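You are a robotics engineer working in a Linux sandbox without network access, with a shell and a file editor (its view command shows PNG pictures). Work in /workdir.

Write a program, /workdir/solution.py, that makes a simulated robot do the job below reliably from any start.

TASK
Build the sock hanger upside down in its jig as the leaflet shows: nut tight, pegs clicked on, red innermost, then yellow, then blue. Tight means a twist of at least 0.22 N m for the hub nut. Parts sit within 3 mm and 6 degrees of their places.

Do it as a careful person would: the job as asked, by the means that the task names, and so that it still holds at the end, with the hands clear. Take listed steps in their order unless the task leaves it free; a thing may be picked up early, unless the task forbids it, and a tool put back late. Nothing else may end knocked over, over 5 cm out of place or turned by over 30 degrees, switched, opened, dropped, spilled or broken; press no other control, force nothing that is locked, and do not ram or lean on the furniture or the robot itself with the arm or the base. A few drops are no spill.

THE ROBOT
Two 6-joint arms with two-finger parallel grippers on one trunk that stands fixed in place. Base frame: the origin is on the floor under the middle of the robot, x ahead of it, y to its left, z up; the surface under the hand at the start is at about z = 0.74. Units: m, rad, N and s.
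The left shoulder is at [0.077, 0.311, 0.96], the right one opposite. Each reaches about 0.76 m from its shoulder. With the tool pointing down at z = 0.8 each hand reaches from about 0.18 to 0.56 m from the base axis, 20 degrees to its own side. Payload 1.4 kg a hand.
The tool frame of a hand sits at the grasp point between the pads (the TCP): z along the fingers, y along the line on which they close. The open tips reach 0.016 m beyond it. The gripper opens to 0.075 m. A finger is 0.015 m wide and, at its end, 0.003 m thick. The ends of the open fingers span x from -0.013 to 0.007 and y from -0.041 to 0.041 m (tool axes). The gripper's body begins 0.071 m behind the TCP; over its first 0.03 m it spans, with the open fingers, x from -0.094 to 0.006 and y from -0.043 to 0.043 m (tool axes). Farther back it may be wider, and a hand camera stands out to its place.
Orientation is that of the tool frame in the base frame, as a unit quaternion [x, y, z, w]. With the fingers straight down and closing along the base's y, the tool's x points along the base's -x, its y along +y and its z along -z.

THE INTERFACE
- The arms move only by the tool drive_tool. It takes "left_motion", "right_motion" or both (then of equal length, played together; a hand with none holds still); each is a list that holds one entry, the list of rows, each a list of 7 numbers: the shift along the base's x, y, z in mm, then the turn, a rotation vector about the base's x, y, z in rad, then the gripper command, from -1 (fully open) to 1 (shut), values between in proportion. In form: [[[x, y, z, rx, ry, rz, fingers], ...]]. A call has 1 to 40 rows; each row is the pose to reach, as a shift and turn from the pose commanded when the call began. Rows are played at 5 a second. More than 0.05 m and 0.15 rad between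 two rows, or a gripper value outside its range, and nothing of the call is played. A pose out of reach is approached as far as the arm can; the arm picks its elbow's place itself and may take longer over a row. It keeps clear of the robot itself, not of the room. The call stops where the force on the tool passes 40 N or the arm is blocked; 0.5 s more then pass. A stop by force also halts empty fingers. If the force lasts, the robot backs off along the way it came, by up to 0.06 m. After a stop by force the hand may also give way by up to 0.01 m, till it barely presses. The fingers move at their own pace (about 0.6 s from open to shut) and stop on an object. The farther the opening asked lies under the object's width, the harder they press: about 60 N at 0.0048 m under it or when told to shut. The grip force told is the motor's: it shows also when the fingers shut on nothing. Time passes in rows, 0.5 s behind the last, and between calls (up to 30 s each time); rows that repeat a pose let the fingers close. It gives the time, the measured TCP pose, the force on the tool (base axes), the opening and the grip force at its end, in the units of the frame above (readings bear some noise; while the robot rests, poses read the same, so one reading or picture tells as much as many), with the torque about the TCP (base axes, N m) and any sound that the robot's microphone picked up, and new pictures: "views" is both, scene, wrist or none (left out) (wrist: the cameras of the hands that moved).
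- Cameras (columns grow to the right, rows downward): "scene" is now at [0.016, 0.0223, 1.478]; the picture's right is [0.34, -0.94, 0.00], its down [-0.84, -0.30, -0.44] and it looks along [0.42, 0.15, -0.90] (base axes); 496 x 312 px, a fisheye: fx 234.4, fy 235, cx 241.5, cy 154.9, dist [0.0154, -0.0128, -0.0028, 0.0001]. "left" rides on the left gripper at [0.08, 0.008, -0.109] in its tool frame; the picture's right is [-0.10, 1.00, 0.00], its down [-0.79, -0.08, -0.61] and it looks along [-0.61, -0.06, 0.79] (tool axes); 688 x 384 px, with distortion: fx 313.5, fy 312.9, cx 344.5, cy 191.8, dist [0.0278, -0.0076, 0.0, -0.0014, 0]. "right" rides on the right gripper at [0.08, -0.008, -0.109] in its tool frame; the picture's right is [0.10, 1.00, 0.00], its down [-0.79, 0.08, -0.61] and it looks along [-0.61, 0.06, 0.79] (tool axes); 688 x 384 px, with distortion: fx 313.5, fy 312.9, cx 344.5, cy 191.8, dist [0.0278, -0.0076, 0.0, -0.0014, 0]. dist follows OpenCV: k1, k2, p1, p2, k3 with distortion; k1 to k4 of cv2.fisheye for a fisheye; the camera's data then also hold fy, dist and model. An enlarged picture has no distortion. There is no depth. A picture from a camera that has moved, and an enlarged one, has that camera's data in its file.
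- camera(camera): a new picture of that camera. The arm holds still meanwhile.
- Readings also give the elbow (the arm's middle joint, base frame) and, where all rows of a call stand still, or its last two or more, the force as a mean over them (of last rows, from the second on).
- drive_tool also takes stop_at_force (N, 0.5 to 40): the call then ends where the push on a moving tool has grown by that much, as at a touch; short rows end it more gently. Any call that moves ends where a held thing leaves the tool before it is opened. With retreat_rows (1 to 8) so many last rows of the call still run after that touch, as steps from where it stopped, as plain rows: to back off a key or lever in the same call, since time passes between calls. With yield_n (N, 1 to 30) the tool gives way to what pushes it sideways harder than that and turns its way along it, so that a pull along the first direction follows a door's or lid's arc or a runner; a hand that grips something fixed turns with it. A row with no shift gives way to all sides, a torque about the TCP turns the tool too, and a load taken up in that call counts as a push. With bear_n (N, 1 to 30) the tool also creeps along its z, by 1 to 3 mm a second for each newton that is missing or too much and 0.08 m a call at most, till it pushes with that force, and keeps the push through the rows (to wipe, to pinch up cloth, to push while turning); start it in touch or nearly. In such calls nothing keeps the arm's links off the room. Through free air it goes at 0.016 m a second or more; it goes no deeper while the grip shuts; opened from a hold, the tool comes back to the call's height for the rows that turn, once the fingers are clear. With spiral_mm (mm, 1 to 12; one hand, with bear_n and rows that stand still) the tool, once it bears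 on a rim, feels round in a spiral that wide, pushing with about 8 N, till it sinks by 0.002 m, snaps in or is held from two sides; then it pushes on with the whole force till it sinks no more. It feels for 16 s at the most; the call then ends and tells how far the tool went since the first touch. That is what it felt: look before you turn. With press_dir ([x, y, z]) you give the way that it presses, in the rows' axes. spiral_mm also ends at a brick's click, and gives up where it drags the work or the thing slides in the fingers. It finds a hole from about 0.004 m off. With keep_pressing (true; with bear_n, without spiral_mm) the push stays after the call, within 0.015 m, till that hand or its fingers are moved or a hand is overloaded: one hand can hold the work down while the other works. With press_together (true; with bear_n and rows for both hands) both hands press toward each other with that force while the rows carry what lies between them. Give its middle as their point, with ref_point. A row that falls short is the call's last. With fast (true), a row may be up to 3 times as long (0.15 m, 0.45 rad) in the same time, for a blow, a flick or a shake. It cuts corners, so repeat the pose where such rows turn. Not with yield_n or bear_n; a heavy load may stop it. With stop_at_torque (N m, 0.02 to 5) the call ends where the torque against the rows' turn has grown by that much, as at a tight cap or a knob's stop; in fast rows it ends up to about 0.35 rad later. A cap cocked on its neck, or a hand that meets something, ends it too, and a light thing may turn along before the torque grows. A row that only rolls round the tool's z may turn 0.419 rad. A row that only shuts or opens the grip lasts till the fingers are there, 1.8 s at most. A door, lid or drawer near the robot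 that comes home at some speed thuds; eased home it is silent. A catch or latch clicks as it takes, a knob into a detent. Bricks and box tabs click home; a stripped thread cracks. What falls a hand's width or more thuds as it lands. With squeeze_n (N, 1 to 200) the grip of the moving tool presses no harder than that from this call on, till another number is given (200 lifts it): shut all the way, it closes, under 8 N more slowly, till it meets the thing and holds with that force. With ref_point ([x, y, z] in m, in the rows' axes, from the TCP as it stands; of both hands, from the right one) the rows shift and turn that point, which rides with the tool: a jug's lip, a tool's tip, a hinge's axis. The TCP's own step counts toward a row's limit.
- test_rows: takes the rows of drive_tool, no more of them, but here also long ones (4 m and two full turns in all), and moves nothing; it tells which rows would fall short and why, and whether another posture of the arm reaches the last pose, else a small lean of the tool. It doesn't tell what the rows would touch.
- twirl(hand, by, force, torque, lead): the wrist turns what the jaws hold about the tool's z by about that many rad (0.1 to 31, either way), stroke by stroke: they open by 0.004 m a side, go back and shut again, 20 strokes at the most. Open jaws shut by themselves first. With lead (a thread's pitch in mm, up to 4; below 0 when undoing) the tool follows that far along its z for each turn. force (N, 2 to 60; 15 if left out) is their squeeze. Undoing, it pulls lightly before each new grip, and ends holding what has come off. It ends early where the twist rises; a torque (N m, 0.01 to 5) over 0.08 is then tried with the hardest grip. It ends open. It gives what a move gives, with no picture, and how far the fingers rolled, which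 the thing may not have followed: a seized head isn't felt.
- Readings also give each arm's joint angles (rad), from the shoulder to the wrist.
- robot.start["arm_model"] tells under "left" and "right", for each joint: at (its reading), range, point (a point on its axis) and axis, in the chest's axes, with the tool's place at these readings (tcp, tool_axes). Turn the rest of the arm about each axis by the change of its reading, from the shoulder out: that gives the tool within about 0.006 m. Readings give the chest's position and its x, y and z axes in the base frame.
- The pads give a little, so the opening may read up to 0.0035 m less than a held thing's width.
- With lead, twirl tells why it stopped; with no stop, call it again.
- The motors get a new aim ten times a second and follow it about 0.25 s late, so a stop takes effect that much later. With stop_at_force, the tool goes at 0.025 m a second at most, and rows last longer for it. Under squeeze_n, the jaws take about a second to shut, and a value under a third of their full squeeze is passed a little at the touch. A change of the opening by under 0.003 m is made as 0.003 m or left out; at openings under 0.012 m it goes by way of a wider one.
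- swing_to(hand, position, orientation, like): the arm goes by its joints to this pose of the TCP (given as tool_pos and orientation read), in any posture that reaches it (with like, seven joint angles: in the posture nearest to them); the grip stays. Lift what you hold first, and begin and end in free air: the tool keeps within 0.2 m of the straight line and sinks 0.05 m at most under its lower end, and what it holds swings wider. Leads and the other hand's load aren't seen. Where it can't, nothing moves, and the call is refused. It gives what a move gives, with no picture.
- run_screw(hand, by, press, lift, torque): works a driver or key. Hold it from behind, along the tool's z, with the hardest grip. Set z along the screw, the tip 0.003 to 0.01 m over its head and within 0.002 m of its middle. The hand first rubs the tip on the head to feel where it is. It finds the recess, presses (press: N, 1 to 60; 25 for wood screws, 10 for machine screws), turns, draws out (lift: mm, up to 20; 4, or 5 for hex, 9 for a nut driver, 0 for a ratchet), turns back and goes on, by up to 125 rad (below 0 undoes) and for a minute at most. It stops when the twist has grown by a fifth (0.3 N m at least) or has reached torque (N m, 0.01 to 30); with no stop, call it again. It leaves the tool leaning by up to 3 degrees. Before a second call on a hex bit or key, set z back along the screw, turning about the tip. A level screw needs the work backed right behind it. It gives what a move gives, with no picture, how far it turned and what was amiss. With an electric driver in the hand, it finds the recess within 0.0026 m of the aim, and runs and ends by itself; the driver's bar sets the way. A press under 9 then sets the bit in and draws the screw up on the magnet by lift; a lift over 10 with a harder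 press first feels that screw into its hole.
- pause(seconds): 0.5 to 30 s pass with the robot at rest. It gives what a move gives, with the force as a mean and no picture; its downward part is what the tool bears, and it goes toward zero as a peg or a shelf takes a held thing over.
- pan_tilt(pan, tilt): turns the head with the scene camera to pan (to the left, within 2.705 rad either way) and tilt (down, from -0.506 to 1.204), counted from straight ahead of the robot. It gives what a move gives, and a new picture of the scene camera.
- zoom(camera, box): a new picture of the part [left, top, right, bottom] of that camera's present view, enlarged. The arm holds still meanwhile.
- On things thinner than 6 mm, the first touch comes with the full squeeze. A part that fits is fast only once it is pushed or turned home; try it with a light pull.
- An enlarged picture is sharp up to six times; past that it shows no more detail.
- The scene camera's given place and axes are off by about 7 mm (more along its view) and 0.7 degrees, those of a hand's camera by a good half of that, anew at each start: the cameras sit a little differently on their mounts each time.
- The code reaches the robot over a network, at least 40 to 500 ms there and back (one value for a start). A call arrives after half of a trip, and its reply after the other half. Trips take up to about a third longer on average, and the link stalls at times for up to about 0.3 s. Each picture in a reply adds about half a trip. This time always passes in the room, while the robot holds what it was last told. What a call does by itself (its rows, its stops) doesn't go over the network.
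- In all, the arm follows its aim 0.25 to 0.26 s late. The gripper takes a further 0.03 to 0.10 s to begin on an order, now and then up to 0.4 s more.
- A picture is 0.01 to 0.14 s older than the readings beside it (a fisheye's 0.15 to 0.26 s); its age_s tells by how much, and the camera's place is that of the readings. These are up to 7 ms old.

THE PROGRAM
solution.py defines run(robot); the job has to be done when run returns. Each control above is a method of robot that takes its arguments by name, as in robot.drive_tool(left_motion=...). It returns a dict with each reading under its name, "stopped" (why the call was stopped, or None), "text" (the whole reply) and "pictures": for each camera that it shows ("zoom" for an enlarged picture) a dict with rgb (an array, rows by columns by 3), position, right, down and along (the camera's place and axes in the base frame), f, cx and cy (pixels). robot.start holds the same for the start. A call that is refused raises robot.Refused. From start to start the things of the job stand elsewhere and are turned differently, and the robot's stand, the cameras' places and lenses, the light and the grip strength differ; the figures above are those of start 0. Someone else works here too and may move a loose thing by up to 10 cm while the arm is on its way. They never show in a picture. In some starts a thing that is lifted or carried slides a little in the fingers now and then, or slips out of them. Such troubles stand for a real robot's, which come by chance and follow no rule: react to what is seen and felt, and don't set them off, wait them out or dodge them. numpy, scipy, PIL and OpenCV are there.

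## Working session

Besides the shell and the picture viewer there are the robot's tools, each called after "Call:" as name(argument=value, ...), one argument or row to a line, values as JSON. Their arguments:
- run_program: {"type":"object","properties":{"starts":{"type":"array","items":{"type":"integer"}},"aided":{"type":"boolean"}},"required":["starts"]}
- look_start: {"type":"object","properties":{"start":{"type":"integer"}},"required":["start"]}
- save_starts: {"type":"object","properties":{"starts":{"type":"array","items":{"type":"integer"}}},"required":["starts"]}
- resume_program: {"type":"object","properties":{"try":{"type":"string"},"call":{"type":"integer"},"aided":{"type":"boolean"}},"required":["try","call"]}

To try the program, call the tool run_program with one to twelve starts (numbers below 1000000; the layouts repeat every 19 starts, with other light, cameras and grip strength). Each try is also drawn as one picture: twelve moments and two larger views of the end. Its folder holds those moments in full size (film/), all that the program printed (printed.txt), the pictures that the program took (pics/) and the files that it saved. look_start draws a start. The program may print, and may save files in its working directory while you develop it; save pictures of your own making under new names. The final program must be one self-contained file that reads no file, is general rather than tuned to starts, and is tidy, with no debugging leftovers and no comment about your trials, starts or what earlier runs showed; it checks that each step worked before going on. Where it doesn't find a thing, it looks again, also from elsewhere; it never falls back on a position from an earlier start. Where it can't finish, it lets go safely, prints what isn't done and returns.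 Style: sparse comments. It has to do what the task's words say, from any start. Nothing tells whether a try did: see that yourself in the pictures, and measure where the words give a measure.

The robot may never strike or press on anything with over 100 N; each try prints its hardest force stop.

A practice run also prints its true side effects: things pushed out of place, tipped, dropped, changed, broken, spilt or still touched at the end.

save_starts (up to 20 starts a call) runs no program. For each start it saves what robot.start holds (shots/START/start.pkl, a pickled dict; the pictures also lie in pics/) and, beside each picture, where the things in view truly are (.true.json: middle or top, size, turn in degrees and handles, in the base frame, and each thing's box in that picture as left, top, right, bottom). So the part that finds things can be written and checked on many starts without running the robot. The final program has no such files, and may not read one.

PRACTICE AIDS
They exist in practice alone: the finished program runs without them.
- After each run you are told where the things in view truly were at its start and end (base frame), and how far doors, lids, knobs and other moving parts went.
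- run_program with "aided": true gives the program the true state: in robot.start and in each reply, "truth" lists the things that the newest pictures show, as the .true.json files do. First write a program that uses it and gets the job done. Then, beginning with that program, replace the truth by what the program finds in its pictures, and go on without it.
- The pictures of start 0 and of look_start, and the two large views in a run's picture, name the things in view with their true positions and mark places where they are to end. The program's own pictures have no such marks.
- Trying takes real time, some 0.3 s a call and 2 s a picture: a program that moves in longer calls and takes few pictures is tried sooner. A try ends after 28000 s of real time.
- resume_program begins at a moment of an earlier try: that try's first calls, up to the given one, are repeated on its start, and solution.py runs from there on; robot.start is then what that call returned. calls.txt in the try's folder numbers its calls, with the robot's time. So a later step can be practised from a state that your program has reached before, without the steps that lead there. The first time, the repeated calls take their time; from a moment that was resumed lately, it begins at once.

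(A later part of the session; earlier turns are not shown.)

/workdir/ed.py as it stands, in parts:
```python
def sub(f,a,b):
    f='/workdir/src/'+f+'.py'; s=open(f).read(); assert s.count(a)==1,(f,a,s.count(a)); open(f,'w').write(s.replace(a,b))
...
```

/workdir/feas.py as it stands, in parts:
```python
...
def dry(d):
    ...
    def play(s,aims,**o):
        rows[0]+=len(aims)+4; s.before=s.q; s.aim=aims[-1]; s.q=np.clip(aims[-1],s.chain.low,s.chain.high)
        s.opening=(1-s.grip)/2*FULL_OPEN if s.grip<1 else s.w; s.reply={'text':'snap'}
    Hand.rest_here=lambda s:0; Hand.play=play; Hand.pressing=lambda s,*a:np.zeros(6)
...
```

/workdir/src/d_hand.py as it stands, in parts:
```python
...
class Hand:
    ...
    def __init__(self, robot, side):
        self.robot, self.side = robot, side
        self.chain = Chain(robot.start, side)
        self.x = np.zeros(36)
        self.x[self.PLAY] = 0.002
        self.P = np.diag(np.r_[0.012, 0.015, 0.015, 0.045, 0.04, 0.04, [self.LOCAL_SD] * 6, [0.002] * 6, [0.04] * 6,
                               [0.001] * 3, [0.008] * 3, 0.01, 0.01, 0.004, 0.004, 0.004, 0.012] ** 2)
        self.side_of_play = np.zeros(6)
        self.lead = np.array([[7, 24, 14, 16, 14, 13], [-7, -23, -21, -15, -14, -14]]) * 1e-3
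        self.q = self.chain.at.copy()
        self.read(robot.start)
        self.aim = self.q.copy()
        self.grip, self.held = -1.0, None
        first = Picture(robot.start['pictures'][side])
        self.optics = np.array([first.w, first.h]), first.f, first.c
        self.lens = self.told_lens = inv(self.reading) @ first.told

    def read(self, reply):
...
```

```bash
cd /workdir && cat > /tmp/e.py <<'EOF'
from ed import *
sub('src/d_hand.py',"        self.q = self.chain.at.copy()\n        self.read(robot.start)","        self.q, self.snaps = self.chain.at.copy(), 0\n        self.read(robot.start)")
sub('feas.py',"s.reply={'text':'snap'}","s.snaps+=1")
EOF
cat ed.py; python3 - < /tmp/e.py; python3 build.py; cat src/g_cell.py src/h_hold.py
```

```text
def sub(f,a,b):
    f='/workdir/src/'+f+'.py'; s=open(f).read(); assert s.count(a)==1,(f,a,s.count(a)); open(f,'w').write(s.replace(a,b))
def between(f,a,b,new):
    f='/workdir/src/'+f+'.py'; s=open(f).read(); i=s.index(a); j=s.index(b,i) if b else len(s); open(f,'w').write(s[:i]+new+s[j:])


# ---------------------------------------------------------------- the work cell

class Thing:
    def __init__(self, kind, T, stand=None):
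        self.kind, self.model, self.name = kind, kind.model, kind.name
        self.T, self.stand = T, stand
        self.fixed = kind.name == 'jig'
        self.grasp = self.in_hand = self.doubt = None

    def solids(self):
        return [apply(self.T, s) for s in self.model.solids]


def outside(region, points):
    """How far the points lie beyond the outline of a region, seen from above."""
    sides = ConvexHull(region[:, :2]).equations
    return (points[:, :2] @ sides[:, :2].T + sides[:, 2]).max(1)


def looking(eye, target, roll):
    along = unit(target - eye)
    right = unit(np.cross(UP, along))
    return pose(eye, np.c_[right, np.cross(along, right), along]) @ turn(z=roll)


class Cell:
    def __init__(self, robot):
        self.robot = robot
        self.hands = [Hand(robot, side) for side in ('left', 'right')]
        self.things, self.jig, self.board = [], None, []
        self.scene_fix, self.active = np.eye(4), None
        self.table = self.laid_out = None
        self.rng = np.random.default_rng(0)

    def named(self, name, fixed):
        return [t for t in self.things if t.name == name and t.fixed == fixed]

    def missing(self):
        return {KINDS[name]: n - sum(t.name == name for t in self.things) for name, n in PARTS.items()}

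    def room(self, *without):
        return Room([s for t in self.things if t not in without for s in t.solids()] + self.board)

    def scene_view(self):
        whole = Picture(self.robot.pan_tilt(pan=0.0, tilt=1.05)['pictures']['scene'])
        pictures = []
        for y in (0.55, 0.18, -0.18, -0.55):
            centre = whole.project(apply(inv(whole.told), [0.47, y, TABLE]))[0]
            centre = np.clip(centre, 70, [whole.w - 70, whole.h - 70]).astype(int).tolist()
            corners = [centre[0] - 70, centre[1] - 70, centre[0] + 70, centre[1] + 70]
            pictures.append(Picture(self.robot.zoom(camera='scene', box=corners)['pictures']['zoom']))
        return Survey(pictures, self.scene_fix @ pictures[0].told)

    def first_survey(self):
        survey = self.scene_view()
        foot = survey.board()
        found = survey.find({KINDS['jig']: 1})
        if not found:
            raise Trouble('the jig was not found')
        jig = Body(JIG, found[0][1], spread(50, 50, 0.1, 0.05, 0.05, 10))
        survey.bodies.pop()
        self.scene_fix = survey.register(jig)
        survey.explain(jig.parts, jig.T)
        self.jig = Thing(KINDS['jig'], flat(*jig.T[:2, 3], TABLE, wrap(yaw_of(jig.T), np.pi)))
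        self.things = [self.jig]
        if foot is not None:
            along = unit(foot[1] - foot[0])
            back = np.cross(UP, along) * np.sign(np.cross(UP, along)[0])
            ends = apply(self.scene_fix, foot + np.outer([-0.005, 0.005], along))
            self.board = [np.array([e + d * back + h * UP for e in ends
                                    for d, h in ((0, 0), (0.08, 0.33), (0.2, 0.33), (0.2, 0))])]
        self.collect(survey)
        self.table = survey.corners()
        self.laid_out = np.vstack([s for t in self.things for s in t.solids()])

    def collect(self, survey):
        """Adds the things that are missing, as far as the survey shows them."""
        for kind, T in survey.find({KINDS['rack']: 2 - len(self.named('rack', False))}):
            rack = Thing(kind, T)
            self.things.append(rack)
            for place in RACK_PLACES:
                colour = survey.peg_colour(T @ place)
                if colour:
                    self.things.append(Thing(KINDS[colour + ' peg'], T @ place, rack))
        self.things += [Thing(kind, T) for kind, T in survey.find(self.missing())]

    def bulk(self, hand):
        """Points on the hand and its load, in the tool's frame."""
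        load = [apply(hand.held.in_hand, SKINS[hand.held.model])] if hand.held else []
        return np.vstack([hand_skin(max(hand.opening, 0.01))] + load)

    def back_off(self, hand, by):
        hand.follow(hand.line(pose(by) @ hand.tool()) or [hand.shifted(hand.q, by)], 0.015)

    def go(self, hand, q):
        if q is None:
            raise Trouble('a pose is out of reach')
        room, points = self.room(), self.bulk(hand)
        if room.depth(apply(hand.tool(), points), SNUG) > 0:
            self.back_off(hand, min(0.1, room.depth(apply(hand.tool(), points), CLOSE) + 0.005) * UP)
        path = room.route(hand, q, points)
        if path is None:
            raise Trouble('no clear way was found')
        if hand.follow(path, 0.045):
            raise Lost(f'the {hand.side} arm was stopped on its way')

    def use(self, hand):
        """One arm works at a time; the other waits aside."""
        if self.active not in (None, hand):
            self.go(self.active, PARKED)
        if hand not in (None, self.active):
            hand.rest_here()
        self.active = hand

    def structure(self, *without):
        return Body([(t.model, t.T) for t in self.things if t.fixed and t not in without], np.eye(4))

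    def fingers(self, hand, **options):
        return Body(hand.parts(), inv(hand.lens), rides=True, **options)

    def others(self, near, *without):
        """What may hide a part of the view."""
        return Body([(t.model, t.T) for t in self.things if not t.fixed and t not in without
                     and np.linalg.norm(t.T[:2, 3] - near[:2]) < 0.25], np.eye(4), weight=0)

    def viewpoints(self, hand, target, far, count, sides=(0, -0.8, 0.8, -1.6, 1.6, -2.4, 2.4, np.pi), size=0.01):
        """Joint poses, unlike each other, from which the hand's camera sees the target."""
        room, points, options = self.room(), hand_skin(FULL_OPEN), []
        solids = [(t.model, t.T) for t in self.things if t.model.distance(apply(inv(t.T), [target]))[0] > MM] + [(LEDGE, ALONE)]
        marks = target + np.vstack([circle(r, 0.008, n=4) for r in (0.01, size)])
        home = np.arctan2(*(hand.chain.points[0] - target)[1::-1])
        for more, side, rise, roll in product((0, 0.05), sides, (0.75, 0.55, 0.95, 1.2), (0, -0.3, 0.3)):
            eye = apply(pose(target) @ turn(z=home + side) @ turn(y=-rise), [far + more, 0, 0])
            tool = looking(eye, target, roll) @ turn(x=-0.12) @ inv(hand.lens)
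            q = hand.solve(tool, slack=0.1) if room.depth(apply(tool, points), WIDE) < -0.015 else None
            if q is not None and abs(q[4] - np.pi / 2) < 0.8 and trunk_gap(hand, q, points) > 0.015:
                options.append((unhidden(marks - eye, [(m, pose(-eye) @ T) for m, T in solids]).sum(), q))
        options = [q for shown, q in options if shown >= max(o[0] for o in options) - 1]
        chosen = options[:1]
        while 0 < len(chosen) < min(count, len(options)):
            chosen.append(max(options, key=lambda q: min(np.linalg.norm(q - c) for c in chosen)))
        return chosen

    def find_fingers(self, hand):
        """Measures where the camera sits on the hand; returns whether the fingers were made out well."""
        shots, found = [], []
        for opening, zoom in ((FULL_OPEN, 1.5), (0.02, 2.0)):
            hand.set_grip(opening)
            shots.append((hand.picture(apply(inv(hand.lens), [0, 0, -0.005]), zoom), hand.parts()[:2]))
        hand.set_grip(FULL_OPEN)
        for step in product(range(-8, 9, 4), repeat=3):
            prior, cov = inv(hand.told_lens), moved_spread(spread(4, 4, 4, 0.4, 0.4, 0.4), hand.told_lens)
            T, matches = prior @ pose(np.array(step) * MM), []
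            for picture, parts in shots:
                body = Body(parts, prior, cov, rides=True)
                body.T = T
                for reaches in ((16, 12, 9), (7, 5, 4, 3, 3)):
                    fit([picture], np.eye(4), np.eye(6), [body], reaches)
                prior, T, cov = body.T, body.T, 3 * body.post
                matches.append(body.match)
            found.append((np.mean(matches), inv(T)))
        match, hand.lens = max(found, key=lambda f: f[0])
        log('  fingers', hand.lens[:3, 3] / MM, round(match, 2), sum(f[0] > match - 0.03 for f in found))  # DEBUG
        return match > 0.7

    def sight_jig(self, hand):
        """Corrects the hand's calibration by a view of the jig."""
        picture, jig = hand.picture(), self.structure()
        bodies = [jig, self.fingers(hand, weight=0), self.others(self.jig.T[:3, 3])]
        expected, cov = hand.camera()[0], hand.camera_spread()
        rng = np.random.default_rng(0)
        for attempt in range(14):
            camera = expected @ twist(rng.multivariate_normal(np.zeros(6), cov) * min(attempt, 1.5))
            camera = camera @ slide(picture, camera, bodies, [jig], 70)
            camera = fit([picture], camera, 4 * cov, bodies, (40, 30, 22, 16, 12, 8), expected)[0]
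            camera, seen_cov = fit([picture], camera, cov, bodies, (7, 5, 4, 3, 3), expected)
            if jig.match > 0.62:
                break
        log('  jig', mmdeg(untwist(inv(expected) @ camera)), round(jig.match, 2), round(jig.seen), attempt)  # DEBUG
        show(picture, camera, bodies, 'jig')  # DEBUG
        if jig.match > 0.62:
            hand.learn(camera, seen_cov)
        return jig.match > 0.62

    def calibrate(self, hand):
        good = 0
        for q in self.viewpoints(hand, self.jig.T[:3, 3] + 0.06 * UP, 0.28, 8, (0, -0.4, 0.4, -0.8, 0.8)):
            self.go(hand, q)
            good += self.sight_jig(hand)
            if good == 4:
                break
        if good < 2:
            raise Trouble(f'the {hand.side} hand could not make out the jig')


# ---------------------------------------------------------------- picking up and putting down

def in_frame(cov, frame, T):
    """A covariance of the pose T, given along the axes of another frame."""
    return moved_spread(cov, inv(T) @ frame)


def draw_from(rng, cov, scale=1.0):
    return twist(scale * rng.multivariate_normal(np.zeros(6), cov))


def surprise(T, prior, cov):
    v = untwist(inv(prior) @ T)
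    return v @ np.linalg.solve(cov, v)


def slipping(thing, mm, degrees):
    """How a held thing may have shifted: it slides along the pads, and a round one rolls between them."""
    cov = in_frame(spread(mm, 0.3, mm, 0.5, degrees, 0.5), shift(z=0.009), thing.in_hand)
    return cov + spread(0, 0, 0, 0, 0, min(2 * degrees, 20) * (thing.model in (HOOK, HUB)))


class Handler(Cell):
    def look(self, hand, subjects, movers, close=None, rough=False):
        """Fits the camera, the subjects (bodies that stand for the movers) and what the hand holds to new pictures."""
        pictures = [hand.picture()]
        expected, cov = hand.camera()[0], hand.camera_spread()
        if close is not None:
            pictures.append(hand.picture(apply(inv(expected), close), 2.6))
        bodies = subjects + [self.structure(*movers), self.fingers(hand, weight=0), self.others(hand.tool()[:3, 3], *movers)]
        held = self.find_held(hand, pictures, expected, bodies) if hand.held else None
        bodies += [held] if held else []
        best, rng, scores = None, np.random.default_rng(0), []
        for attempt in range(12):
            scale = min(1, 0.5 * max(0, attempt - 1))
            camera = expected @ draw_from(rng, cov, 1.5 * scale)
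            for b in subjects:
                b.T = b.prior @ draw_from(rng, b.cov, scale)
                if rough:
                    self.slide_body(pictures[0], camera, bodies, b, 45)
            if rough or attempt:
                camera = fit(pictures[:1], camera, 2 * cov, bodies, (24, 18, 12, 9), expected)[0]
            camera, seen_cov = fit(pictures, camera, cov, bodies, (10, 7, 5, 4, 3, 3), expected)
            shown = [b for b in bodies if b.seen > 15]
            scores.append(sum((b.match - 0.3) * b.seen for b in shown) - 0.3 * surprise(camera, expected, cov))
            if scores[-1] == max(scores):
                best = camera, seen_cov, [dict(vars(b)) for b in bodies]
            if all(b.match > 0.62 for b in shown) or sum(s > 0.97 * max(scores) for s in scores) > 2:
                break
        camera, seen_cov, states = best
        for b, state in zip(bodies, states):
            vars(b).update(state)
        log('  look', mmdeg(untwist(inv(expected) @ camera)), ' '.join(f'{b.match:.2f}/{b.seen:.0f}' for b in bodies if b.weight), attempt,  # DEBUG
            *[mmdeg(untwist(inv(b.prior) @ b.T)) for b in subjects])  # DEBUG
        for p in pictures: show(p, camera, bodies, 'look')  # DEBUG
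        if sum((b.match - 0.48) * b.seen for b in bodies if not b.rides) > 0:
            hand.learn(camera, seen_cov)
        if held:
            log('    held', mmdeg(untwist(inv(hand.held.in_hand) @ hand.lens @ held.T)), 'sd', mmdeg(np.sqrt(np.diag(held.post))))  # DEBUG
            hand.held.in_hand = hand.lens @ held.T
        return pictures, camera, bodies

    def slide_body(self, picture, camera, bodies, body, span):
        """Shifts a body, level, to where its edges fit best."""
        centre = np.mean([apply(body.T @ T, m.centre) for m, T in body.parts], axis=0)
        ray = camera[:3, :3] @ apply(inv(camera @ slide(picture, camera, bodies, [body], span)), centre)
        body.T = pose(camera[:3, 3] + ray * (centre[2] - camera[2, 3]) / ray[2] - centre) @ body.T

    def find_held(self, hand, pictures, camera, bodies):
        """The held thing as a body that rides with the camera; it is searched for if it has slid."""
        thing = hand.held
        rng, found = np.random.default_rng(0), []
        for attempt in range(25):
            size = min(attempt, 6)
            body = Body(thing.model, inv(hand.lens) @ thing.in_hand, slipping(thing, 1 + 1.5 * size, 2 + 3 * size), rides=True)
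            around = [body, self.fingers(hand, weight=0)]
            if attempt:
                body.T = body.prior @ draw_from(rng, body.cov, 0.7 * (attempt > 1))
                fit(pictures[:1], camera, np.eye(6), around, (30, 22, 16, 12, 9))
            fit(pictures, camera, np.eye(6), around, (10, 7, 5, 4, 3))
            odd = np.sqrt(surprise(body.T, body.prior, slipping(thing, 5, 10)))
            score = body.match * body.seen / (body.seen + 8) - 0.03 * odd
            found.append((score + 0.25 * (attempt == 0), body))
            if score > 0.55:
                break
        else:
            body = max(found, key=lambda f: f[0])[1]
        if attempt: log('    slid?', attempt, round(body.match, 2), round(found[0][1].match, 2))  # DEBUG
        return body

    def find_loose(self, hand, thing, rough):
        """Looks at a thing from close by; a peg in a rack is found by way of its rack."""
        group = [t for t in self.things if thing.stand and thing.stand in (t, t.stand)] or [thing]
        centre = np.mean([apply(t.T, t.model.centre) for t in group], axis=0)
        level = thing.stand or thing.kind.at_rest(thing.T) is not None
        frame = pose(np.r_[centre[:2], TABLE] if level else centre)
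        doubt = spread(*[10 if rough else 2] * 2, *((0.3, 0.2, 0.2) if level else (1, 2, 2)), 3 if rough else 2)
        body = Body([(t.model, inv(frame) @ t.T) for t in group], frame, doubt)
        pictures, camera, bodies = self.look(hand, [body], group, rough=rough)
        if body.match < 0.45 and (rough or body.seen > 15):
            raise Lost(f'the {thing.name} is not where it was')
        for t in group:
            t.T = body.T @ inv(frame) @ t.T
        if rough and thing.model is ARM and lean_of(thing.T) < 0.3:
            self.check_arm(thing, body.match, pictures[0], camera, bodies[2:])

    def check_arm(self, arm, match, picture, camera, around):
        """An arm looks much the same end for end, or shifted by a stud."""
        def merit(T, edges):
            hole = apply(inv(camera) @ T, circle(4, 12, ARM_HOLE, n=4) * MM)
            shown = picture.holds(picture.project(hole), 10).all() and unhidden(hole, placed(around, camera)).all()
            return edges + shown * np.clip(hole_darkness(picture, camera, T) - 0.65, -0.1, 0.15)

        rivals = [Body(ARM, arm.T @ shift(x=x * MM) @ turn(z=a), spread(8, 1, 1, 0.3, 0.3, 0.3))
                  for x, a in product(range(-90, 91, 15), (0, np.pi))]
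        for rival in rivals:
            fit([picture], camera, EXACT, [rival] + around, (12, 7, 4))
        best = max(rivals, key=lambda b: (merit(b.T, b.match) - 0.4) * b.seen)
        if np.linalg.norm(untwist(inv(arm.T) @ best.T) * [1, 1, 1, 0.1, 0.1, 0.1]) > 6 * MM \
                and merit(best.T, best.match) > merit(arm.T, match) + 0.05:
            log('  RIVAL', mmdeg(untwist(inv(arm.T) @ best.T)), best.match, match)  # DEBUG
            arm.T = best.T
            raise Trouble('an arm lies otherwise than it seemed')

    def move(self, hand, *goals, pace=0.015):
        path = hand.line(*goals)
        if path is None:
            raise Trouble('a pose is out of reach')
        if hand.follow(path, pace):
            raise Lost(f'the {hand.side} arm was stopped on its way')

    def way_in(self, hand, thing, grasp):
        way = station(hand, self.room(thing), thing.T, grasp, thing.model, slack=0)
        if way is None:
            raise Trouble(f'the {thing.name} cannot be taken as planned')
        return way[1]

    def approach(self, hand, thing, grasp):
        """Comes over the thing, looking first from a height at which nothing can be in the way."""
        hover, points = pose(self.way_in(hand, thing, grasp)) @ thing.T @ grasp.T, hand_skin(grasp.opening)
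        lack, room = max(0, TABLE + CRUISE - apply(hover, points)[:, 2].min()), self.room()
        low = hand.solve(hover, slack=-0.1)
        lookouts = hand.solve(hover @ shift(z=lack / hover[2, 2]), slack=0.02), hand.shifted(low, lack * UP)
        self.go(hand, next((q for q in lookouts if q is not None and trunk_gap(hand, q, points) > 4 * MM
                            and room.depth(apply(hand.tool(q), points), CLOSE) < 0), low))
        self.find_loose(hand, thing, True)
        hover = pose(self.way_in(hand, thing, grasp)) @ thing.T @ grasp.T
        if np.linalg.norm(hover[:3, 3] - hand.tool()[:3, 3]) > 0.04:
            self.go(hand, hand.solve(hover, slack=-0.1))
            self.find_loose(hand, thing, False)

    def reach(self, hand, thing, grasp):
        """Brings the open fingers around a thing; returns the way back."""
        hand.grip = 1 - 2 * grasp.opening / FULL_OPEN
        self.approach(hand, thing, grasp)
        away = self.way_in(hand, thing, grasp)
        self.move(hand, pose(away - 0.008 * unit(away)) @ thing.T @ grasp.T, thing.T @ grasp.T)
        log('  down', mmdeg(untwist(inv(thing.T @ grasp.T) @ hand.tool())))  # DEBUG
        for _ in range(3):
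            hand.align(np.eye(4), thing.T @ grasp.T, (1.5, 1.0, 1.3, 2, 2, 2), 6)
            self.find_loose(hand, thing, False)
            miss = untwist(inv(thing.T @ grasp.T) @ hand.tool())
            log('  at grasp', mmdeg(miss), hand.nudges)  # DEBUG
            if np.abs(miss[:3]).max() < (2.5 if grasp.cost < 2 else 1.6) * MM:
                break
        return away

    def pick(self, hand, thing, grasp):
        away = self.reach(hand, thing, grasp)
        hand.set_grip(0)
        off = untwist(inv(hand.tool()) @ thing.T @ grasp.T) * [1, 0, 1, 0, 1, 0]
        log('  gripped', hand.opening / MM, mmdeg(off))  # DEBUG
        if abs(hand.opening + 1.2 * MM - grasp.width) > 3.5 * MM:
            hand.set_grip(grasp.opening)
            self.back_off(hand, away)
            raise Lost(f'the {thing.name} was not caught')
        self.things.remove(thing)
        thing.grasp, thing.in_hand, thing.stand = grasp.seated, twist(off) @ inv(grasp.seated.T), None
        hand.held = thing
        self.back_off(hand, away)
        mishap(self, hand)  # DEBUG

    def carry(self, hand, goal):
        self.go(hand, hand.solve(goal @ inv(hand.held.in_hand), slack=0))

    def peephole(self, hand, hover, spot):
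        """The nearest pose to the hovering one from which neither the hand nor its load hides the spot."""
        thing, room = hand.held, self.room()
        points = np.vstack([hand_skin(hand.opening), apply(thing.in_hand, SKINS[thing.model])])
        marks = spot + np.vstack([circle(5, 0, n=6), circle(5, -9, n=6)]) * MM
        for far, way, rise in product((0, 0.012, 0.024, 0.036, 0.05), np.arange(8) * np.pi / 4, (0, 0.02)):
            T = shift(far * np.cos(way), far * np.sin(way), rise) @ hover
            tool = T @ inv(thing.in_hand)
            back = inv(tool @ hand.lens)
            X = apply(back, marks)
            hiders = [(thing.model, back @ T)] + [(m, back @ tool @ offset) for m, offset in hand.parts()]
            if (np.abs(X[:, :2] / X[:, 2:]) < (0.9, 0.56)).all() and unhidden(X, hiders).all() \
                    and room.depth(apply(tool, points), CLOSE) < 0 and hand.solve(tool, hand.q) is not None:
                return T
        return hover

    def aim_at(self, hand, goal, mouth, lift, gap, tolerance):
        """Holds the thing's mouth a gap over where it will engage, on the arc along which the shoulder lowers it."""
        target = shift(z=lift) @ goal @ pose(mouth)
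        way = hand.sinking(target[:3, 3])[0]
        frame = pose(target[:3, 3] - gap * way, turn(*np.cross(UP, -unit(way)))[:3, :3] @ goal[:3, :3])
        point = hand.held.in_hand @ pose(mouth, goal[:3, :3].T @ frame[:3, :3])
        before = untwist(inv(frame) @ hand.tool() @ point)
        if np.linalg.norm(before[:2]) > 8 * MM:
            self.move(hand, shift(z=0.008) @ frame @ inv(point), frame @ inv(point), pace=0.012)
        elif np.linalg.norm(before[:3]) > 5 * MM:
            self.move(hand, frame @ inv(point), pace=0.012)
        hand.align(point, frame, tolerance, 10)
        log('  aim', mmdeg(before), '->', mmdeg(untwist(inv(frame) @ hand.tool() @ point)), hand.nudges)  # DEBUG
        return np.abs(before / np.repeat([MM, DEG], 3) / tolerance).max()

    def offset(self, hand, goal):
        return untwist(inv(goal) @ hand.tool() @ hand.held.in_hand)

    def height(self, hand, goal, mouth):
        return apply(hand.tool() @ hand.held.in_hand, mouth)[2] - apply(goal, mouth)[2]

    def sink(self, hand, goal, mouth, height):
        """Lowers the held thing by the shoulder alone till its mouth is so high over the goal, or meets something."""
        q = hand.q.copy()
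        q[1] += hand.sinking(apply(hand.tool() @ hand.held.in_hand, mouth))[1] * (self.height(hand, goal, mouth) - height)
        rest, push = hand.leading(np.zeros(6)), hand.leading(np.eye(6)[1])
        first = hand.q + rest + 0.8 * (push - rest)
        hand.play([first + (q + push - first) * k / 4 for k in (0, 1, 2, 3, 4, 4)])
        log('  sunk', mmdeg(self.offset(hand, goal)), hand.force)  # DEBUG

    def press(self, hand, goal, mouth, height, force):
        hand.push(shift(z=height) @ goal @ inv(hand.held.in_hand), apply(goal, mouth), -force * UP)
        log('  pressed', force, mmdeg(self.offset(hand, goal)), hand.force)  # DEBUG
        return self.height(hand, goal, mouth)

    def let_go(self, hand):
        thing = hand.held
        hand.relax()
        thing.T, hand.held = hand.tool() @ thing.in_hand, None
        self.things.append(thing)
        hand.set_grip(thing.grasp.opening)

    def lay_down(self, hand, T, away):
        thing = hand.held
        self.carry(hand, pose(away) @ T)
        self.look(hand, [], [], apply(hand.tool(), [0, 0, 0.02]))
        lack = TABLE + MM - apply(T @ inv(thing.in_hand), hand_skin(hand.opening))[:, 2].min()
        T = shift(z=max(0, lack)) @ T
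        self.move(hand, shift(z=4 * MM) @ T @ inv(thing.in_hand))
        hand.align(thing.in_hand, shift(z=3 * MM) @ T, (4, 4, 3, 2, 2, 2), 2)
        self.press(hand, T, inv(thing.in_hand)[:3, 3], 0, 1)
        self.let_go(hand)
        self.back_off(hand, away)Traceback (most recent call last):
  File "<stdin>", line 2, in <module>
  File "/workdir/ed.py", line 2, in sub
    f='/workdir/src/'+f+'.py'; s=open(f).read(); assert s.count(a)==1,(f,a,s.count(a)); open(f,'w').write(s.replace(a,b))
                                 ~~~~^^^
FileNotFoundError: [Errno 2] No such file or directory: '/workdir/src/src/d_hand.py.py'
```

```bash
cd /workdir && cat > /tmp/e.py <<'EOF'
from ed import *
sub('d_hand',"        self.q = self.chain.at.copy()\n        self.read(robot.start)","        self.q, self.snaps = self.chain.at.copy(), 0\n        self.read(robot.start)")
EOF
python3 - < /tmp/e.py; sed -i "s/s.reply={'text':'snap'}/s.snaps+=1/" feas.py; python3 build.py; cat src/i_search.py src/z_debug.py; head -3 lays.txt; (head -2 lays.txt | xargs -P2 -n1 python3 feas.py)
```

```text
# ---------------------------------------------------------------- looking for what is missing

View = namedtuple('View', 'pictures camera hiders evidence ray marks')
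NOOKS = [np.array([x, y, TABLE]) for x in (0.17, 0.48) for y in (-0.42, -0.14, 0.14, 0.42)]


def locate(kind, views, spot):
    """The pose, however it lies, of a thing whose paint shows near the spot in several views; or None."""
    model, rng = kind.model, np.random.default_rng(0)
    points = rng.permutation(SKINS[model])[:90] - model.centre

    def cover(turns, places):
        X = np.einsum('nij,kj->nki', turns.as_matrix(), points) + places[:, None]
        score = -100 * np.maximum(0, TABLE - MM - X[..., 2].min(1))
        for view in views:
            picture = view.pictures[0]
            uv = picture.project(apply(inv(view.camera), X.reshape(-1, 3))).reshape(len(X), -1, 2)
            blur = 0.2 * model.radius * picture.f[0] / np.linalg.norm(spot - view.camera[:3, 3])
            explained = [1 / (1 + (((uv - mark) ** 2).sum(2).min(1) / blur ** 2) ** 2) for mark in view.marks]
            score += (picture.sample(view.evidence, uv).mean(1) + 2 * np.mean(explained, axis=0) - 2) / len(views)
        return score

    rests = Rotation.from_matrix(rng.choice([T[:3, :3] for T, _ in kind.rests], 7000))
    turns = Rotation.concatenate([Rotation.from_quat(rng.normal(size=(7000, 4))), Rotation.from_rotvec(np.outer(range(7000), UP)) * rests])
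    places = spot + rng.normal(0, 0.15 * model.radius, (14000, 3))
    places[:, 2] = np.maximum(places[:, 2], TABLE - (turns.as_matrix()[:, 2] @ points.T).min(1))
    best = cover(turns, places).reshape(40, 350).argmax(1) + 350 * np.arange(40)
    for size in np.geomspace(0.12, 0.015, 8):
        parents = np.repeat(best, 40)
        noise = rng.normal(0, size, (len(parents), 6)) * (np.arange(len(parents)) % 40 > 0)[:, None]
        turns, places = turns[parents] * Rotation.from_rotvec(2 * noise[:, :3]), places[parents] + model.radius * noise[:, 3:]
        best = cover(turns, places).reshape(40, 40).argmax(1) + 40 * np.arange(40)
    found = []
    for R, place in zip(turns[best].as_matrix(), places[best]):
        body, edges = Body([(model, pose(-model.centre))], pose(place, R), spread(4, 4, 4, 12, 12, 12)), []
        for reaches, view in product(((12, 9, 7), (5, 4, 3)), views):
            fit(view.pictures, view.camera, spread(0.3, 0.3, 0.3, 0.05, 0.05, 0.05), [body, view.hiders], reaches)
            body.prior, body.cov = body.T, body.post + spread(*[reaches[0] / 30] * 3, *[reaches[0] / 6] * 3)
            edges.append((body.match * body.seen, body.seen + 10))
        paint = cover(Rotation.from_matrix([body.T[:3, :3]]), body.T[None, :3, 3])[0]
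        (matched, seen), T = np.sum(edges[-len(views):], axis=0), body.T @ pose(-model.centre)
        found.append((matched / seen + 0.4 * paint, matched, T, kind.at_rest(T)))
    score, _, T, lying = max(found, key=lambda f: f[0] + 0.15 * np.log(1 + f[1]) + 0.08 * (f[3] is not None))
    log(f'  LOCATED {kind.name} {score:.2f}', apply(T, model.centre) / MM, 'up', T[2, :3], 'rest', lying is not None, np.sort([f[0] for f in found])[::-1][:8])  # DEBUG
    return None if score < 0.55 else T if lying is None else lying


class Seeker(Handler):
    def patches(self, kind, picture, camera, hiders, spot, reach):
        """Where a picture shows paint of the kind that no known thing explains: a map (-1 to 1), and each patch's ray and pixels."""
        def cover(parts):
            return grown(shadow(picture, camera, parts, ALONE), 3) > 0

        rays = picture.rays(np.indices((picture.w, picture.h)).T) @ camera[:3, :3].T
        far = (spot[2] - camera[2, 3]) / np.minimum(rays[:, 2], -0.01)
        ground = camera[:3, 3] + rays * far[:, None]
        near = (np.linalg.norm(ground - spot, axis=1) < reach) & (outside(self.table, ground) < -8 * MM)
        for solid in self.board:
            near &= ~Model([solid / MM], step=100).hides(camera[:3, 3], ground, 6 * MM)
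        near = near.reshape(picture.h, -1) & ~cover(hiders + [(t.model, t.T) for t in self.things if t.kind.paints == kind.paints])
        known = cover([(t.model, t.T) for t in self.things])
        if (near & ~known).sum() < 500:
            return None, []
        paint = (paint_map(picture, near & ~known)[kind.paints[0]] & near).astype(np.uint8)
        paint = cv2.morphologyEx(cv2.morphologyEx(paint, cv2.MORPH_OPEN, square(3)), cv2.MORPH_CLOSE, square(5))
        _, labels, stats, centres = cv2.connectedComponentsWithStats(paint)
        at = np.round(centres[1:]).astype(int) @ [1, picture.w]
        areas = stats[1:, cv2.CC_STAT_AREA] * (far[at] / picture.f[0] / MM) ** 2
        evidence = np.select([paint > 0, ~near, known], [1, -0.2, -0.6], -1).astype(np.float32)
        merits = areas * (1.2 - np.linalg.norm(ground[at] - spot, axis=1) / reach) ** 2
        found = [(unit(rays[at[k]]), self.rng.choice(np.argwhere(labels.T == k + 1), 30))
                 for k in np.argsort(-merits) if 3.5 * kind.model.radius / MM < areas[k] < 6000]
        return cv2.GaussianBlur(evidence, (0, 0), 1.5), found

    def sightings(self, kind, spot, far, count):
        """Looks at a spot from several sides; yields the views that show something of the kind there."""
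        hands = sorted(self.hands, key=lambda h: np.linalg.norm(h.chain.points[0] - spot))
        stands = ((hand, q) for hand in hands for q in self.viewpoints(hand, spot, far, count, size=0.6 * kind.model.radius))
        for hand, q in islice(stands, count):
            try:
                self.use(hand)
                self.go(hand, q)
                hand.set_grip(FULL_OPEN)
            except Trouble:
                continue
            pictures, camera, _ = self.look(hand, [], [], spot)
            own = [(m, hand.tool() @ T) for m, T in hand.parts()]
            evidence, found = self.patches(kind, pictures[0], camera, own, spot, 2 * far - 0.3)
            log('  sighting', kind.name, spot / MM, len(found))  # DEBUG
            if found:
                yield View(pictures, camera, Body(own + [(t.model, t.T) for t in self.things], ALONE, weight=0), evidence, *found[0])

    def examine(self, kind, spot):
        """Measures a thing that lies near the spot, and adds it to those known."""
        views = list(islice(self.sightings(kind, spot, 0.22, 4), 2))
        if len(views) < 2:
            return False
        across = [np.eye(3) - np.outer(v.ray, v.ray) for v in views]
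        crossing = spot + np.linalg.solve(sum(across) + 0.001 * np.eye(3), sum(A @ (v.camera[:3, 3] - spot) for A, v in zip(across, views)))
        keep_views(kind, views, crossing)  # DEBUG
        T = locate(kind, views, crossing)
        if T is not None:
            self.things.append(Thing(kind, T))
            log('   ', truth(self.things[-1]))  # DEBUG
        return T is not None

    def search(self, kind, survey):
        """Looks with the hands' cameras: first where the survey hints at something, then where it can't see."""
        room = self.room()
        found = self.patches(kind, survey.view, survey.camera, [(LEDGE, ALONE)], self.jig.T[:3, 3], 1)[1]
        if any(self.examine(kind, room.meet(survey.camera[:3, 3], ray)) for ray, _ in found[:3]):
            return True
        return any(self.examine(kind, room.meet(view.camera[:3, 3], view.ray))
                   for nook in NOOKS for view in self.sightings(kind, nook, 0.28, 2))

    def survey_again(self, doubted=None):
        """Keeps the loose things that still lie where they did, and looks for the others."""
        self.use(None)
        survey = self.scene_view()
        survey.board()
        survey.register(self.structure())
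        survey.explain(self.structure().parts, np.eye(4))
        for rack in self.named('rack', False):
            pegs = [t for t in self.things if t.stand is rack]
            kind = Kind('rack', RACK, rack.kind.paints, [(0, 0, 360)], [(PEG, inv(rack.T) @ t.T) for t in pegs])
            if not survey.confirms(kind, rack.T):
                for _, T in survey.find({kind: 1}):
                    for t in pegs + [rack]:
                        t.T = T @ inv(rack.T) @ t.T
        self.things = [t for t in self.things if t.fixed or t.model is RACK or t is not doubted
                       and (survey.peg_colour(t.T) in t.kind.paints if t.stand else survey.confirms(t.kind, t.T))]
        kept = len(self.things)
        self.collect(survey)
        show_survey(survey, self.things)  # DEBUG
        for thing in self.things[kept:]:
            usual = thing.model is HOOK or thing.model is not PEG and lean_of(thing.T) < 0.1
            if not usual or doubted and thing.kind is doubted.kind:
                self.things.remove(thing)
                if not self.examine(thing.kind, apply(thing.T, thing.model.centre)):
                    self.things.append(thing)
        for kind, count in self.missing().items():
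            while count and self.search(kind, survey):
                count -= 1
import pickle,json,time,os
np.set_printoptions(precision=2, suppress=True, linewidth=200)
def mmdeg(v): return np.round(np.array(v)/np.repeat([MM,DEG],3),2)
CAP=[7800]; DROPS={}; SHOWN=[0]; ROBOT=[None]; T_REAL=time.time()
def overlay(picture,camera,bodies):
    im=picture.rgb[:,:,::-1].copy()
    ws=[b.weight for b in bodies]
    for b in bodies: b.weight=1
    for b,e,w in zip(bodies,edge_points(picture,camera,bodies),ws):
        b.weight=w
        if not len(e): continue
        M=b.in_camera(camera); d=e[:,3:6]*e[:,6:]*.25
        for p,q in zip(picture.project(apply(M,e[:,:3]-d)),picture.project(apply(M,e[:,:3]+d))):
            cv2.line(im,tuple((p*16).astype(int)),tuple((q*16).astype(int)),(0,255,0) if b.cov is not None else (255,0,255) if w else (200,200,0),1,cv2.LINE_AA,4)
    return im
def _ids():
    ids={id(m):k for k,m in dict(JIG=JIG,HOOK=HOOK,HUB=HUB,ARM=ARM,NUT=NUT,PEG=PEG,RACK=RACK,PALM=PALM).items()}
    ids.update({id(m):f'F{k}' for k,m in FINGERS.items()})
    ids.update({id(k):'K'+n for n,k in KINDS.items()})
    return ids
def dump(o,path):
    ids=_ids()
    class P(pickle.Pickler):
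        def persistent_id(s,o):
            if isinstance(o,type) and globals().get(o.__name__) is o and o.__module__==Job.__module__: return 'C'+o.__name__
            if isinstance(o,Counted): return 'ROBOT0'
            if isinstance(o,Picture): return 'P%d'%getattr(o,'index',-1)
            if isinstance(o,dict) and 'pictures' in o: return 'D%f'%o.get('clock',0)
            return ids.get(id(o))
    with open(path,'wb') as f: P(f).dump(o)
def undump(path,robot=None,pic=lambda k:k):
    class U(pickle.Unpickler):
        def persistent_load(s,k):
            if k=='ROBOT0': return robot
            if k in globals(): return globals()[k]
            return KINDS[k[1:]] if k[0]=='K' else FINGERS[int(k[1:])] if k[0]=='F' else pic(int(k[1:])) if k[0]=='P' else {'clock':float(k[1:])} if k[0]=='D' else globals()[k[1:]]
    return U(open(path,'rb')).load()
def show(picture,camera,bodies,name):
    SHOWN[0]+=1
    os.makedirs('d',exist_ok=True)
    dump((picture,camera,bodies),f'd/{SHOWN[0]:03d}.pkl')
def log(*a):
    with open('log.txt','a') as f: print(f'[{ROBOT[0].calls if ROBOT[0] else 0}/{SHOWN[0]}]',*a,file=f)
def trace(hand,steps,options):
    with open('trace.txt','a') as f: print(json.dumps(dict(call=ROBOT[0].calls,side=hand.side,aims=np.round(steps[-4:],4).tolist(),n=len(steps),q0=hand.before.round(4).tolist(),q=hand.q.round(4).tolist(),f=hand.force.tolist(),tq=hand.reply[hand.side+'_wrist_torque'],grip=hand.grip,op=hand.opening,t=hand.reply['clock'],o=str(options),held=hand.held.name if hand.held else '',by=__import__('sys')._getframe(2).f_code.co_name)),file=f)
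def truth(thing=None,near=None):
    L=[t for t in ROBOT[0].truth if thing is None or thing.name.split()[-1] in t['name'].split()[-1]]
    if not L: return ''
    c=apply(thing.T,thing.model.centre) if near is None else near
    t=min(L,key=lambda t:np.linalg.norm(t['centre']-c)); return f"TRUE {t['centre']} yaw {t['yaw']} tilt {t['tilt']} mine {np.round(c*1000,1)}"
def save(job,name):
    dump(job,f'state_{name}.pkl'); log('SAVED',name,'call',job.robot.calls,'sim',job.robot.clock,'real',round(time.time()-T_REAL),'cpu',round(time.process_time()))
def restore(robot,path):
    job=undump(path,robot); job.robot=robot
    for h in job.hands: h.robot=robot
    return job
class Counted:
    def __init__(s,r,calls=0): s.r=r; s.calls=calls; s.start=r.start; s.Refused=r.Refused; s.truth=[]; s.clock=0; s.pics=0; ROBOT[0]=s
    def __getattr__(s,k):
        f=getattr(s.r,k)
        def g(**a):
            if time.time()-T_REAL>CAP[0]: CAP[0]+=400; raise Hopeless('debug time cap')
            x=f(**a); s.calls+=1; s.clock=x.get('clock',s.clock)
            if x.get('truth'): s.truth=x['truth']['things'] if isinstance(x['truth'],dict) else x['truth']
            for p in x.get('pictures',{}).values(): p['index']=s.pics; s.pics+=1; open('npics','w').write(str(s.pics))
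            t=[l for l in x.get('text','').split('\n') if l and not l.startswith(('clock','left_','right_','chest','head','left joints','right joints'))]
            if t and k not in ('camera','zoom','pan_tilt'): log('    TEXT',k,t)
            return x
        return g
def show_survey(survey,things):
    im=overlay(survey.view,survey.camera,[Body(t.model,t.T) for t in things])
    cv2.imwrite(f'survey_{ROBOT[0].calls}.jpg',im)
def last_look(job):
    job.robot.pan_tilt(pan=0.0,tilt=1.05)
    p=Picture(job.robot.camera(camera='scene')['pictures']['scene']); u,v=p.project(apply(inv(p.told),job.jig.T[:3,3]+.11*UP))[0].astype(int).tolist()
    cv2.imwrite('end.jpg',job.robot.zoom(camera='scene',box=[u-65,v-60,u+65,v+60])['pictures']['zoom']['rgb'][:,:,::-1])
    save(job,'end')
def keep_views(kind,views,spot):
    dump((kind,[(v.pictures,v.camera,v.hiders,v.evidence.astype(np.float16),v.ray,v.marks) for v in views],spot),f'views_{ROBOT[0].calls}.pkl')
def mishap(job,hand):
    thing=hand.held; plan=DROPS.get(thing.name)
    if not plan or getattr(thing,'seen_by_test',0) or (thing.model is PEG and lean_of(thing.T)>.1) or (thing.model is PEG and thing.T[2,3]<TABLE+.008): return
    if not plan.pop(0): return
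    rng=np.random.default_rng(job.robot.calls)
    job.back_off(hand,np.r_[rng.normal(0,.004,2),rng.uniform(0,.045)])
    log('TESTDROP',thing.name,hand.tool()[:3,3]/MM)
    hand.held=None; hand.set_grip(min(FULL_OPEN,thing.grasp.width+.008)); job.back_off(hand,.04*UP)
    raise Lost('test drop')
runs/011_start15
runs/011_start20
runs/012_start1
{'hook': 418, 'hub': 51, 'nut': 16, 'arm': 125, 'peg': 54}
{'hook': 418, 'hub': 51, 'nut': 16, 'arm': 125, 'peg': 54}Traceback (most recent call last):
  File "/workdir/feas.py", line 34, in <module>
    for n in PARTS: c.mount_all(n)
                    ~~~~~~~~~~~^^^
  File "/workdir/src/j_job.py", line 466, in mount_all
    self.mount(name, places)
    ~~~~~~~~~~^^^^^^^^^^^^^^
  File "/workdir/src/j_job.py", line 331, in mount
    room = self.room(*astray)
  File "/workdir/src/g_cell.py", line 44, in room
    return Room([s for t in self.things if t not in without for s in t.solids()] + self.board)
  File "/workdir/src/f_plan.py", line 63, in __init__
    raise_heights(heights, solid)
    ~~~~~~~~~~~~~^^^^^^^^^^^^^^^^
  File "/workdir/src/f_plan.py", line 46, in raise_heights
    planes = ConvexHull(solid).equations
             ~~~~~~~~~~^^^^^^^
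  File "scipy/spatial/_qhull.pyx", line 2492, in scipy.spatial._qhull.ConvexHull.__init__
  File "scipy/spatial/_qhull.pyx", line 356, in scipy.spatial._qhull._Qhull.__init__
scipy.spatial._qhull.QhullError: QH6421 qhull internal error (qh_maxsimplex): qh.MAXwidth required for qh_maxsimplex.  Used to estimate determinate

While executing:  | qhull i Qt
Options selected for Qhull 2020.2.r 2020/08/31:
  run-id 101617674  incidence  Qtriangulate  _pre-merge  _zero-centrum
  _max-width  0  Error-roundoff 1.1e-15  _one-merge 7.5e-15
  _near-inside 3.7e-14  Visible-distance 2.1e-15  U-max-coplanar 2.1e-15
  Width-outside 4.3e-15  _wide-facet 1.3e-14  _maxoutside 8.5e-15

A Qhull internal error has occurred.  Please send the input and output to
qhull_bug@qhull.org. If you can duplicate the error with logging ('T4z'), please
include the log file.

Traceback (most recent call last):
  File "/workdir/feas.py", line 34, in <module>
    for n in PARTS: c.mount_all(n)
                    ~~~~~~~~~~~^^^
  File "/workdir/src/j_job.py", line 466, in mount_all
    self.mount(name, places)
    ~~~~~~~~~~^^^^^^^^^^^^^^
  File "/workdir/src/j_job.py", line 352, in mount
    self.engage(hand, place, base, put.away)
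    ~~~~~~~~~~~^^^^^^^^^^^^^^^^^^^^^^^^^^^^^
  File "/workdir/src/j_job.py", line 259, in engage
    self.carry(hand, self.peephole(hand, hover, spot) if peep else hover)
    ~~~~~~~~~~^^^^^^^^^^^^^^^^^^^^^^^^^^^^^^^^^^^^^^^^^^^^^^^^^^^^^^^^^^^
  File "/workdir/src/h_hold.py", line 186, in carry
    self.go(hand, hand.solve(goal @ inv(hand.held.in_hand), slack=0))
    ~~~~~~~^^^^^^^^^^^^^^^^^^^^^^^^^^^^^^^^^^^^^^^^^^^^^^^^^^^^^^^^^^
  File "/workdir/src/g_cell.py", line 100, in go
    room, points = self.room(), self.bulk(hand)
                   ~~~~~~~~~^^
  File "/workdir/src/g_cell.py", line 44, in room
    return Room([s for t in self.things if t not in without for s in t.solids()] + self.board)
  File "/workdir/src/f_plan.py", line 63, in __init__
    raise_heights(heights, solid)
    ~~~~~~~~~~~~~^^^^^^^^^^^^^^^^
  File "/workdir/src/f_plan.py", line 53, in raise_heights
    top, bottom = z[..., nz > 0].min(2), z[..., nz < 0].max(2)
                                         ~~~~~~~~~~~~~~~~~~^^^
ValueError: zero-size array to reduction operation maximum which has no identity
```

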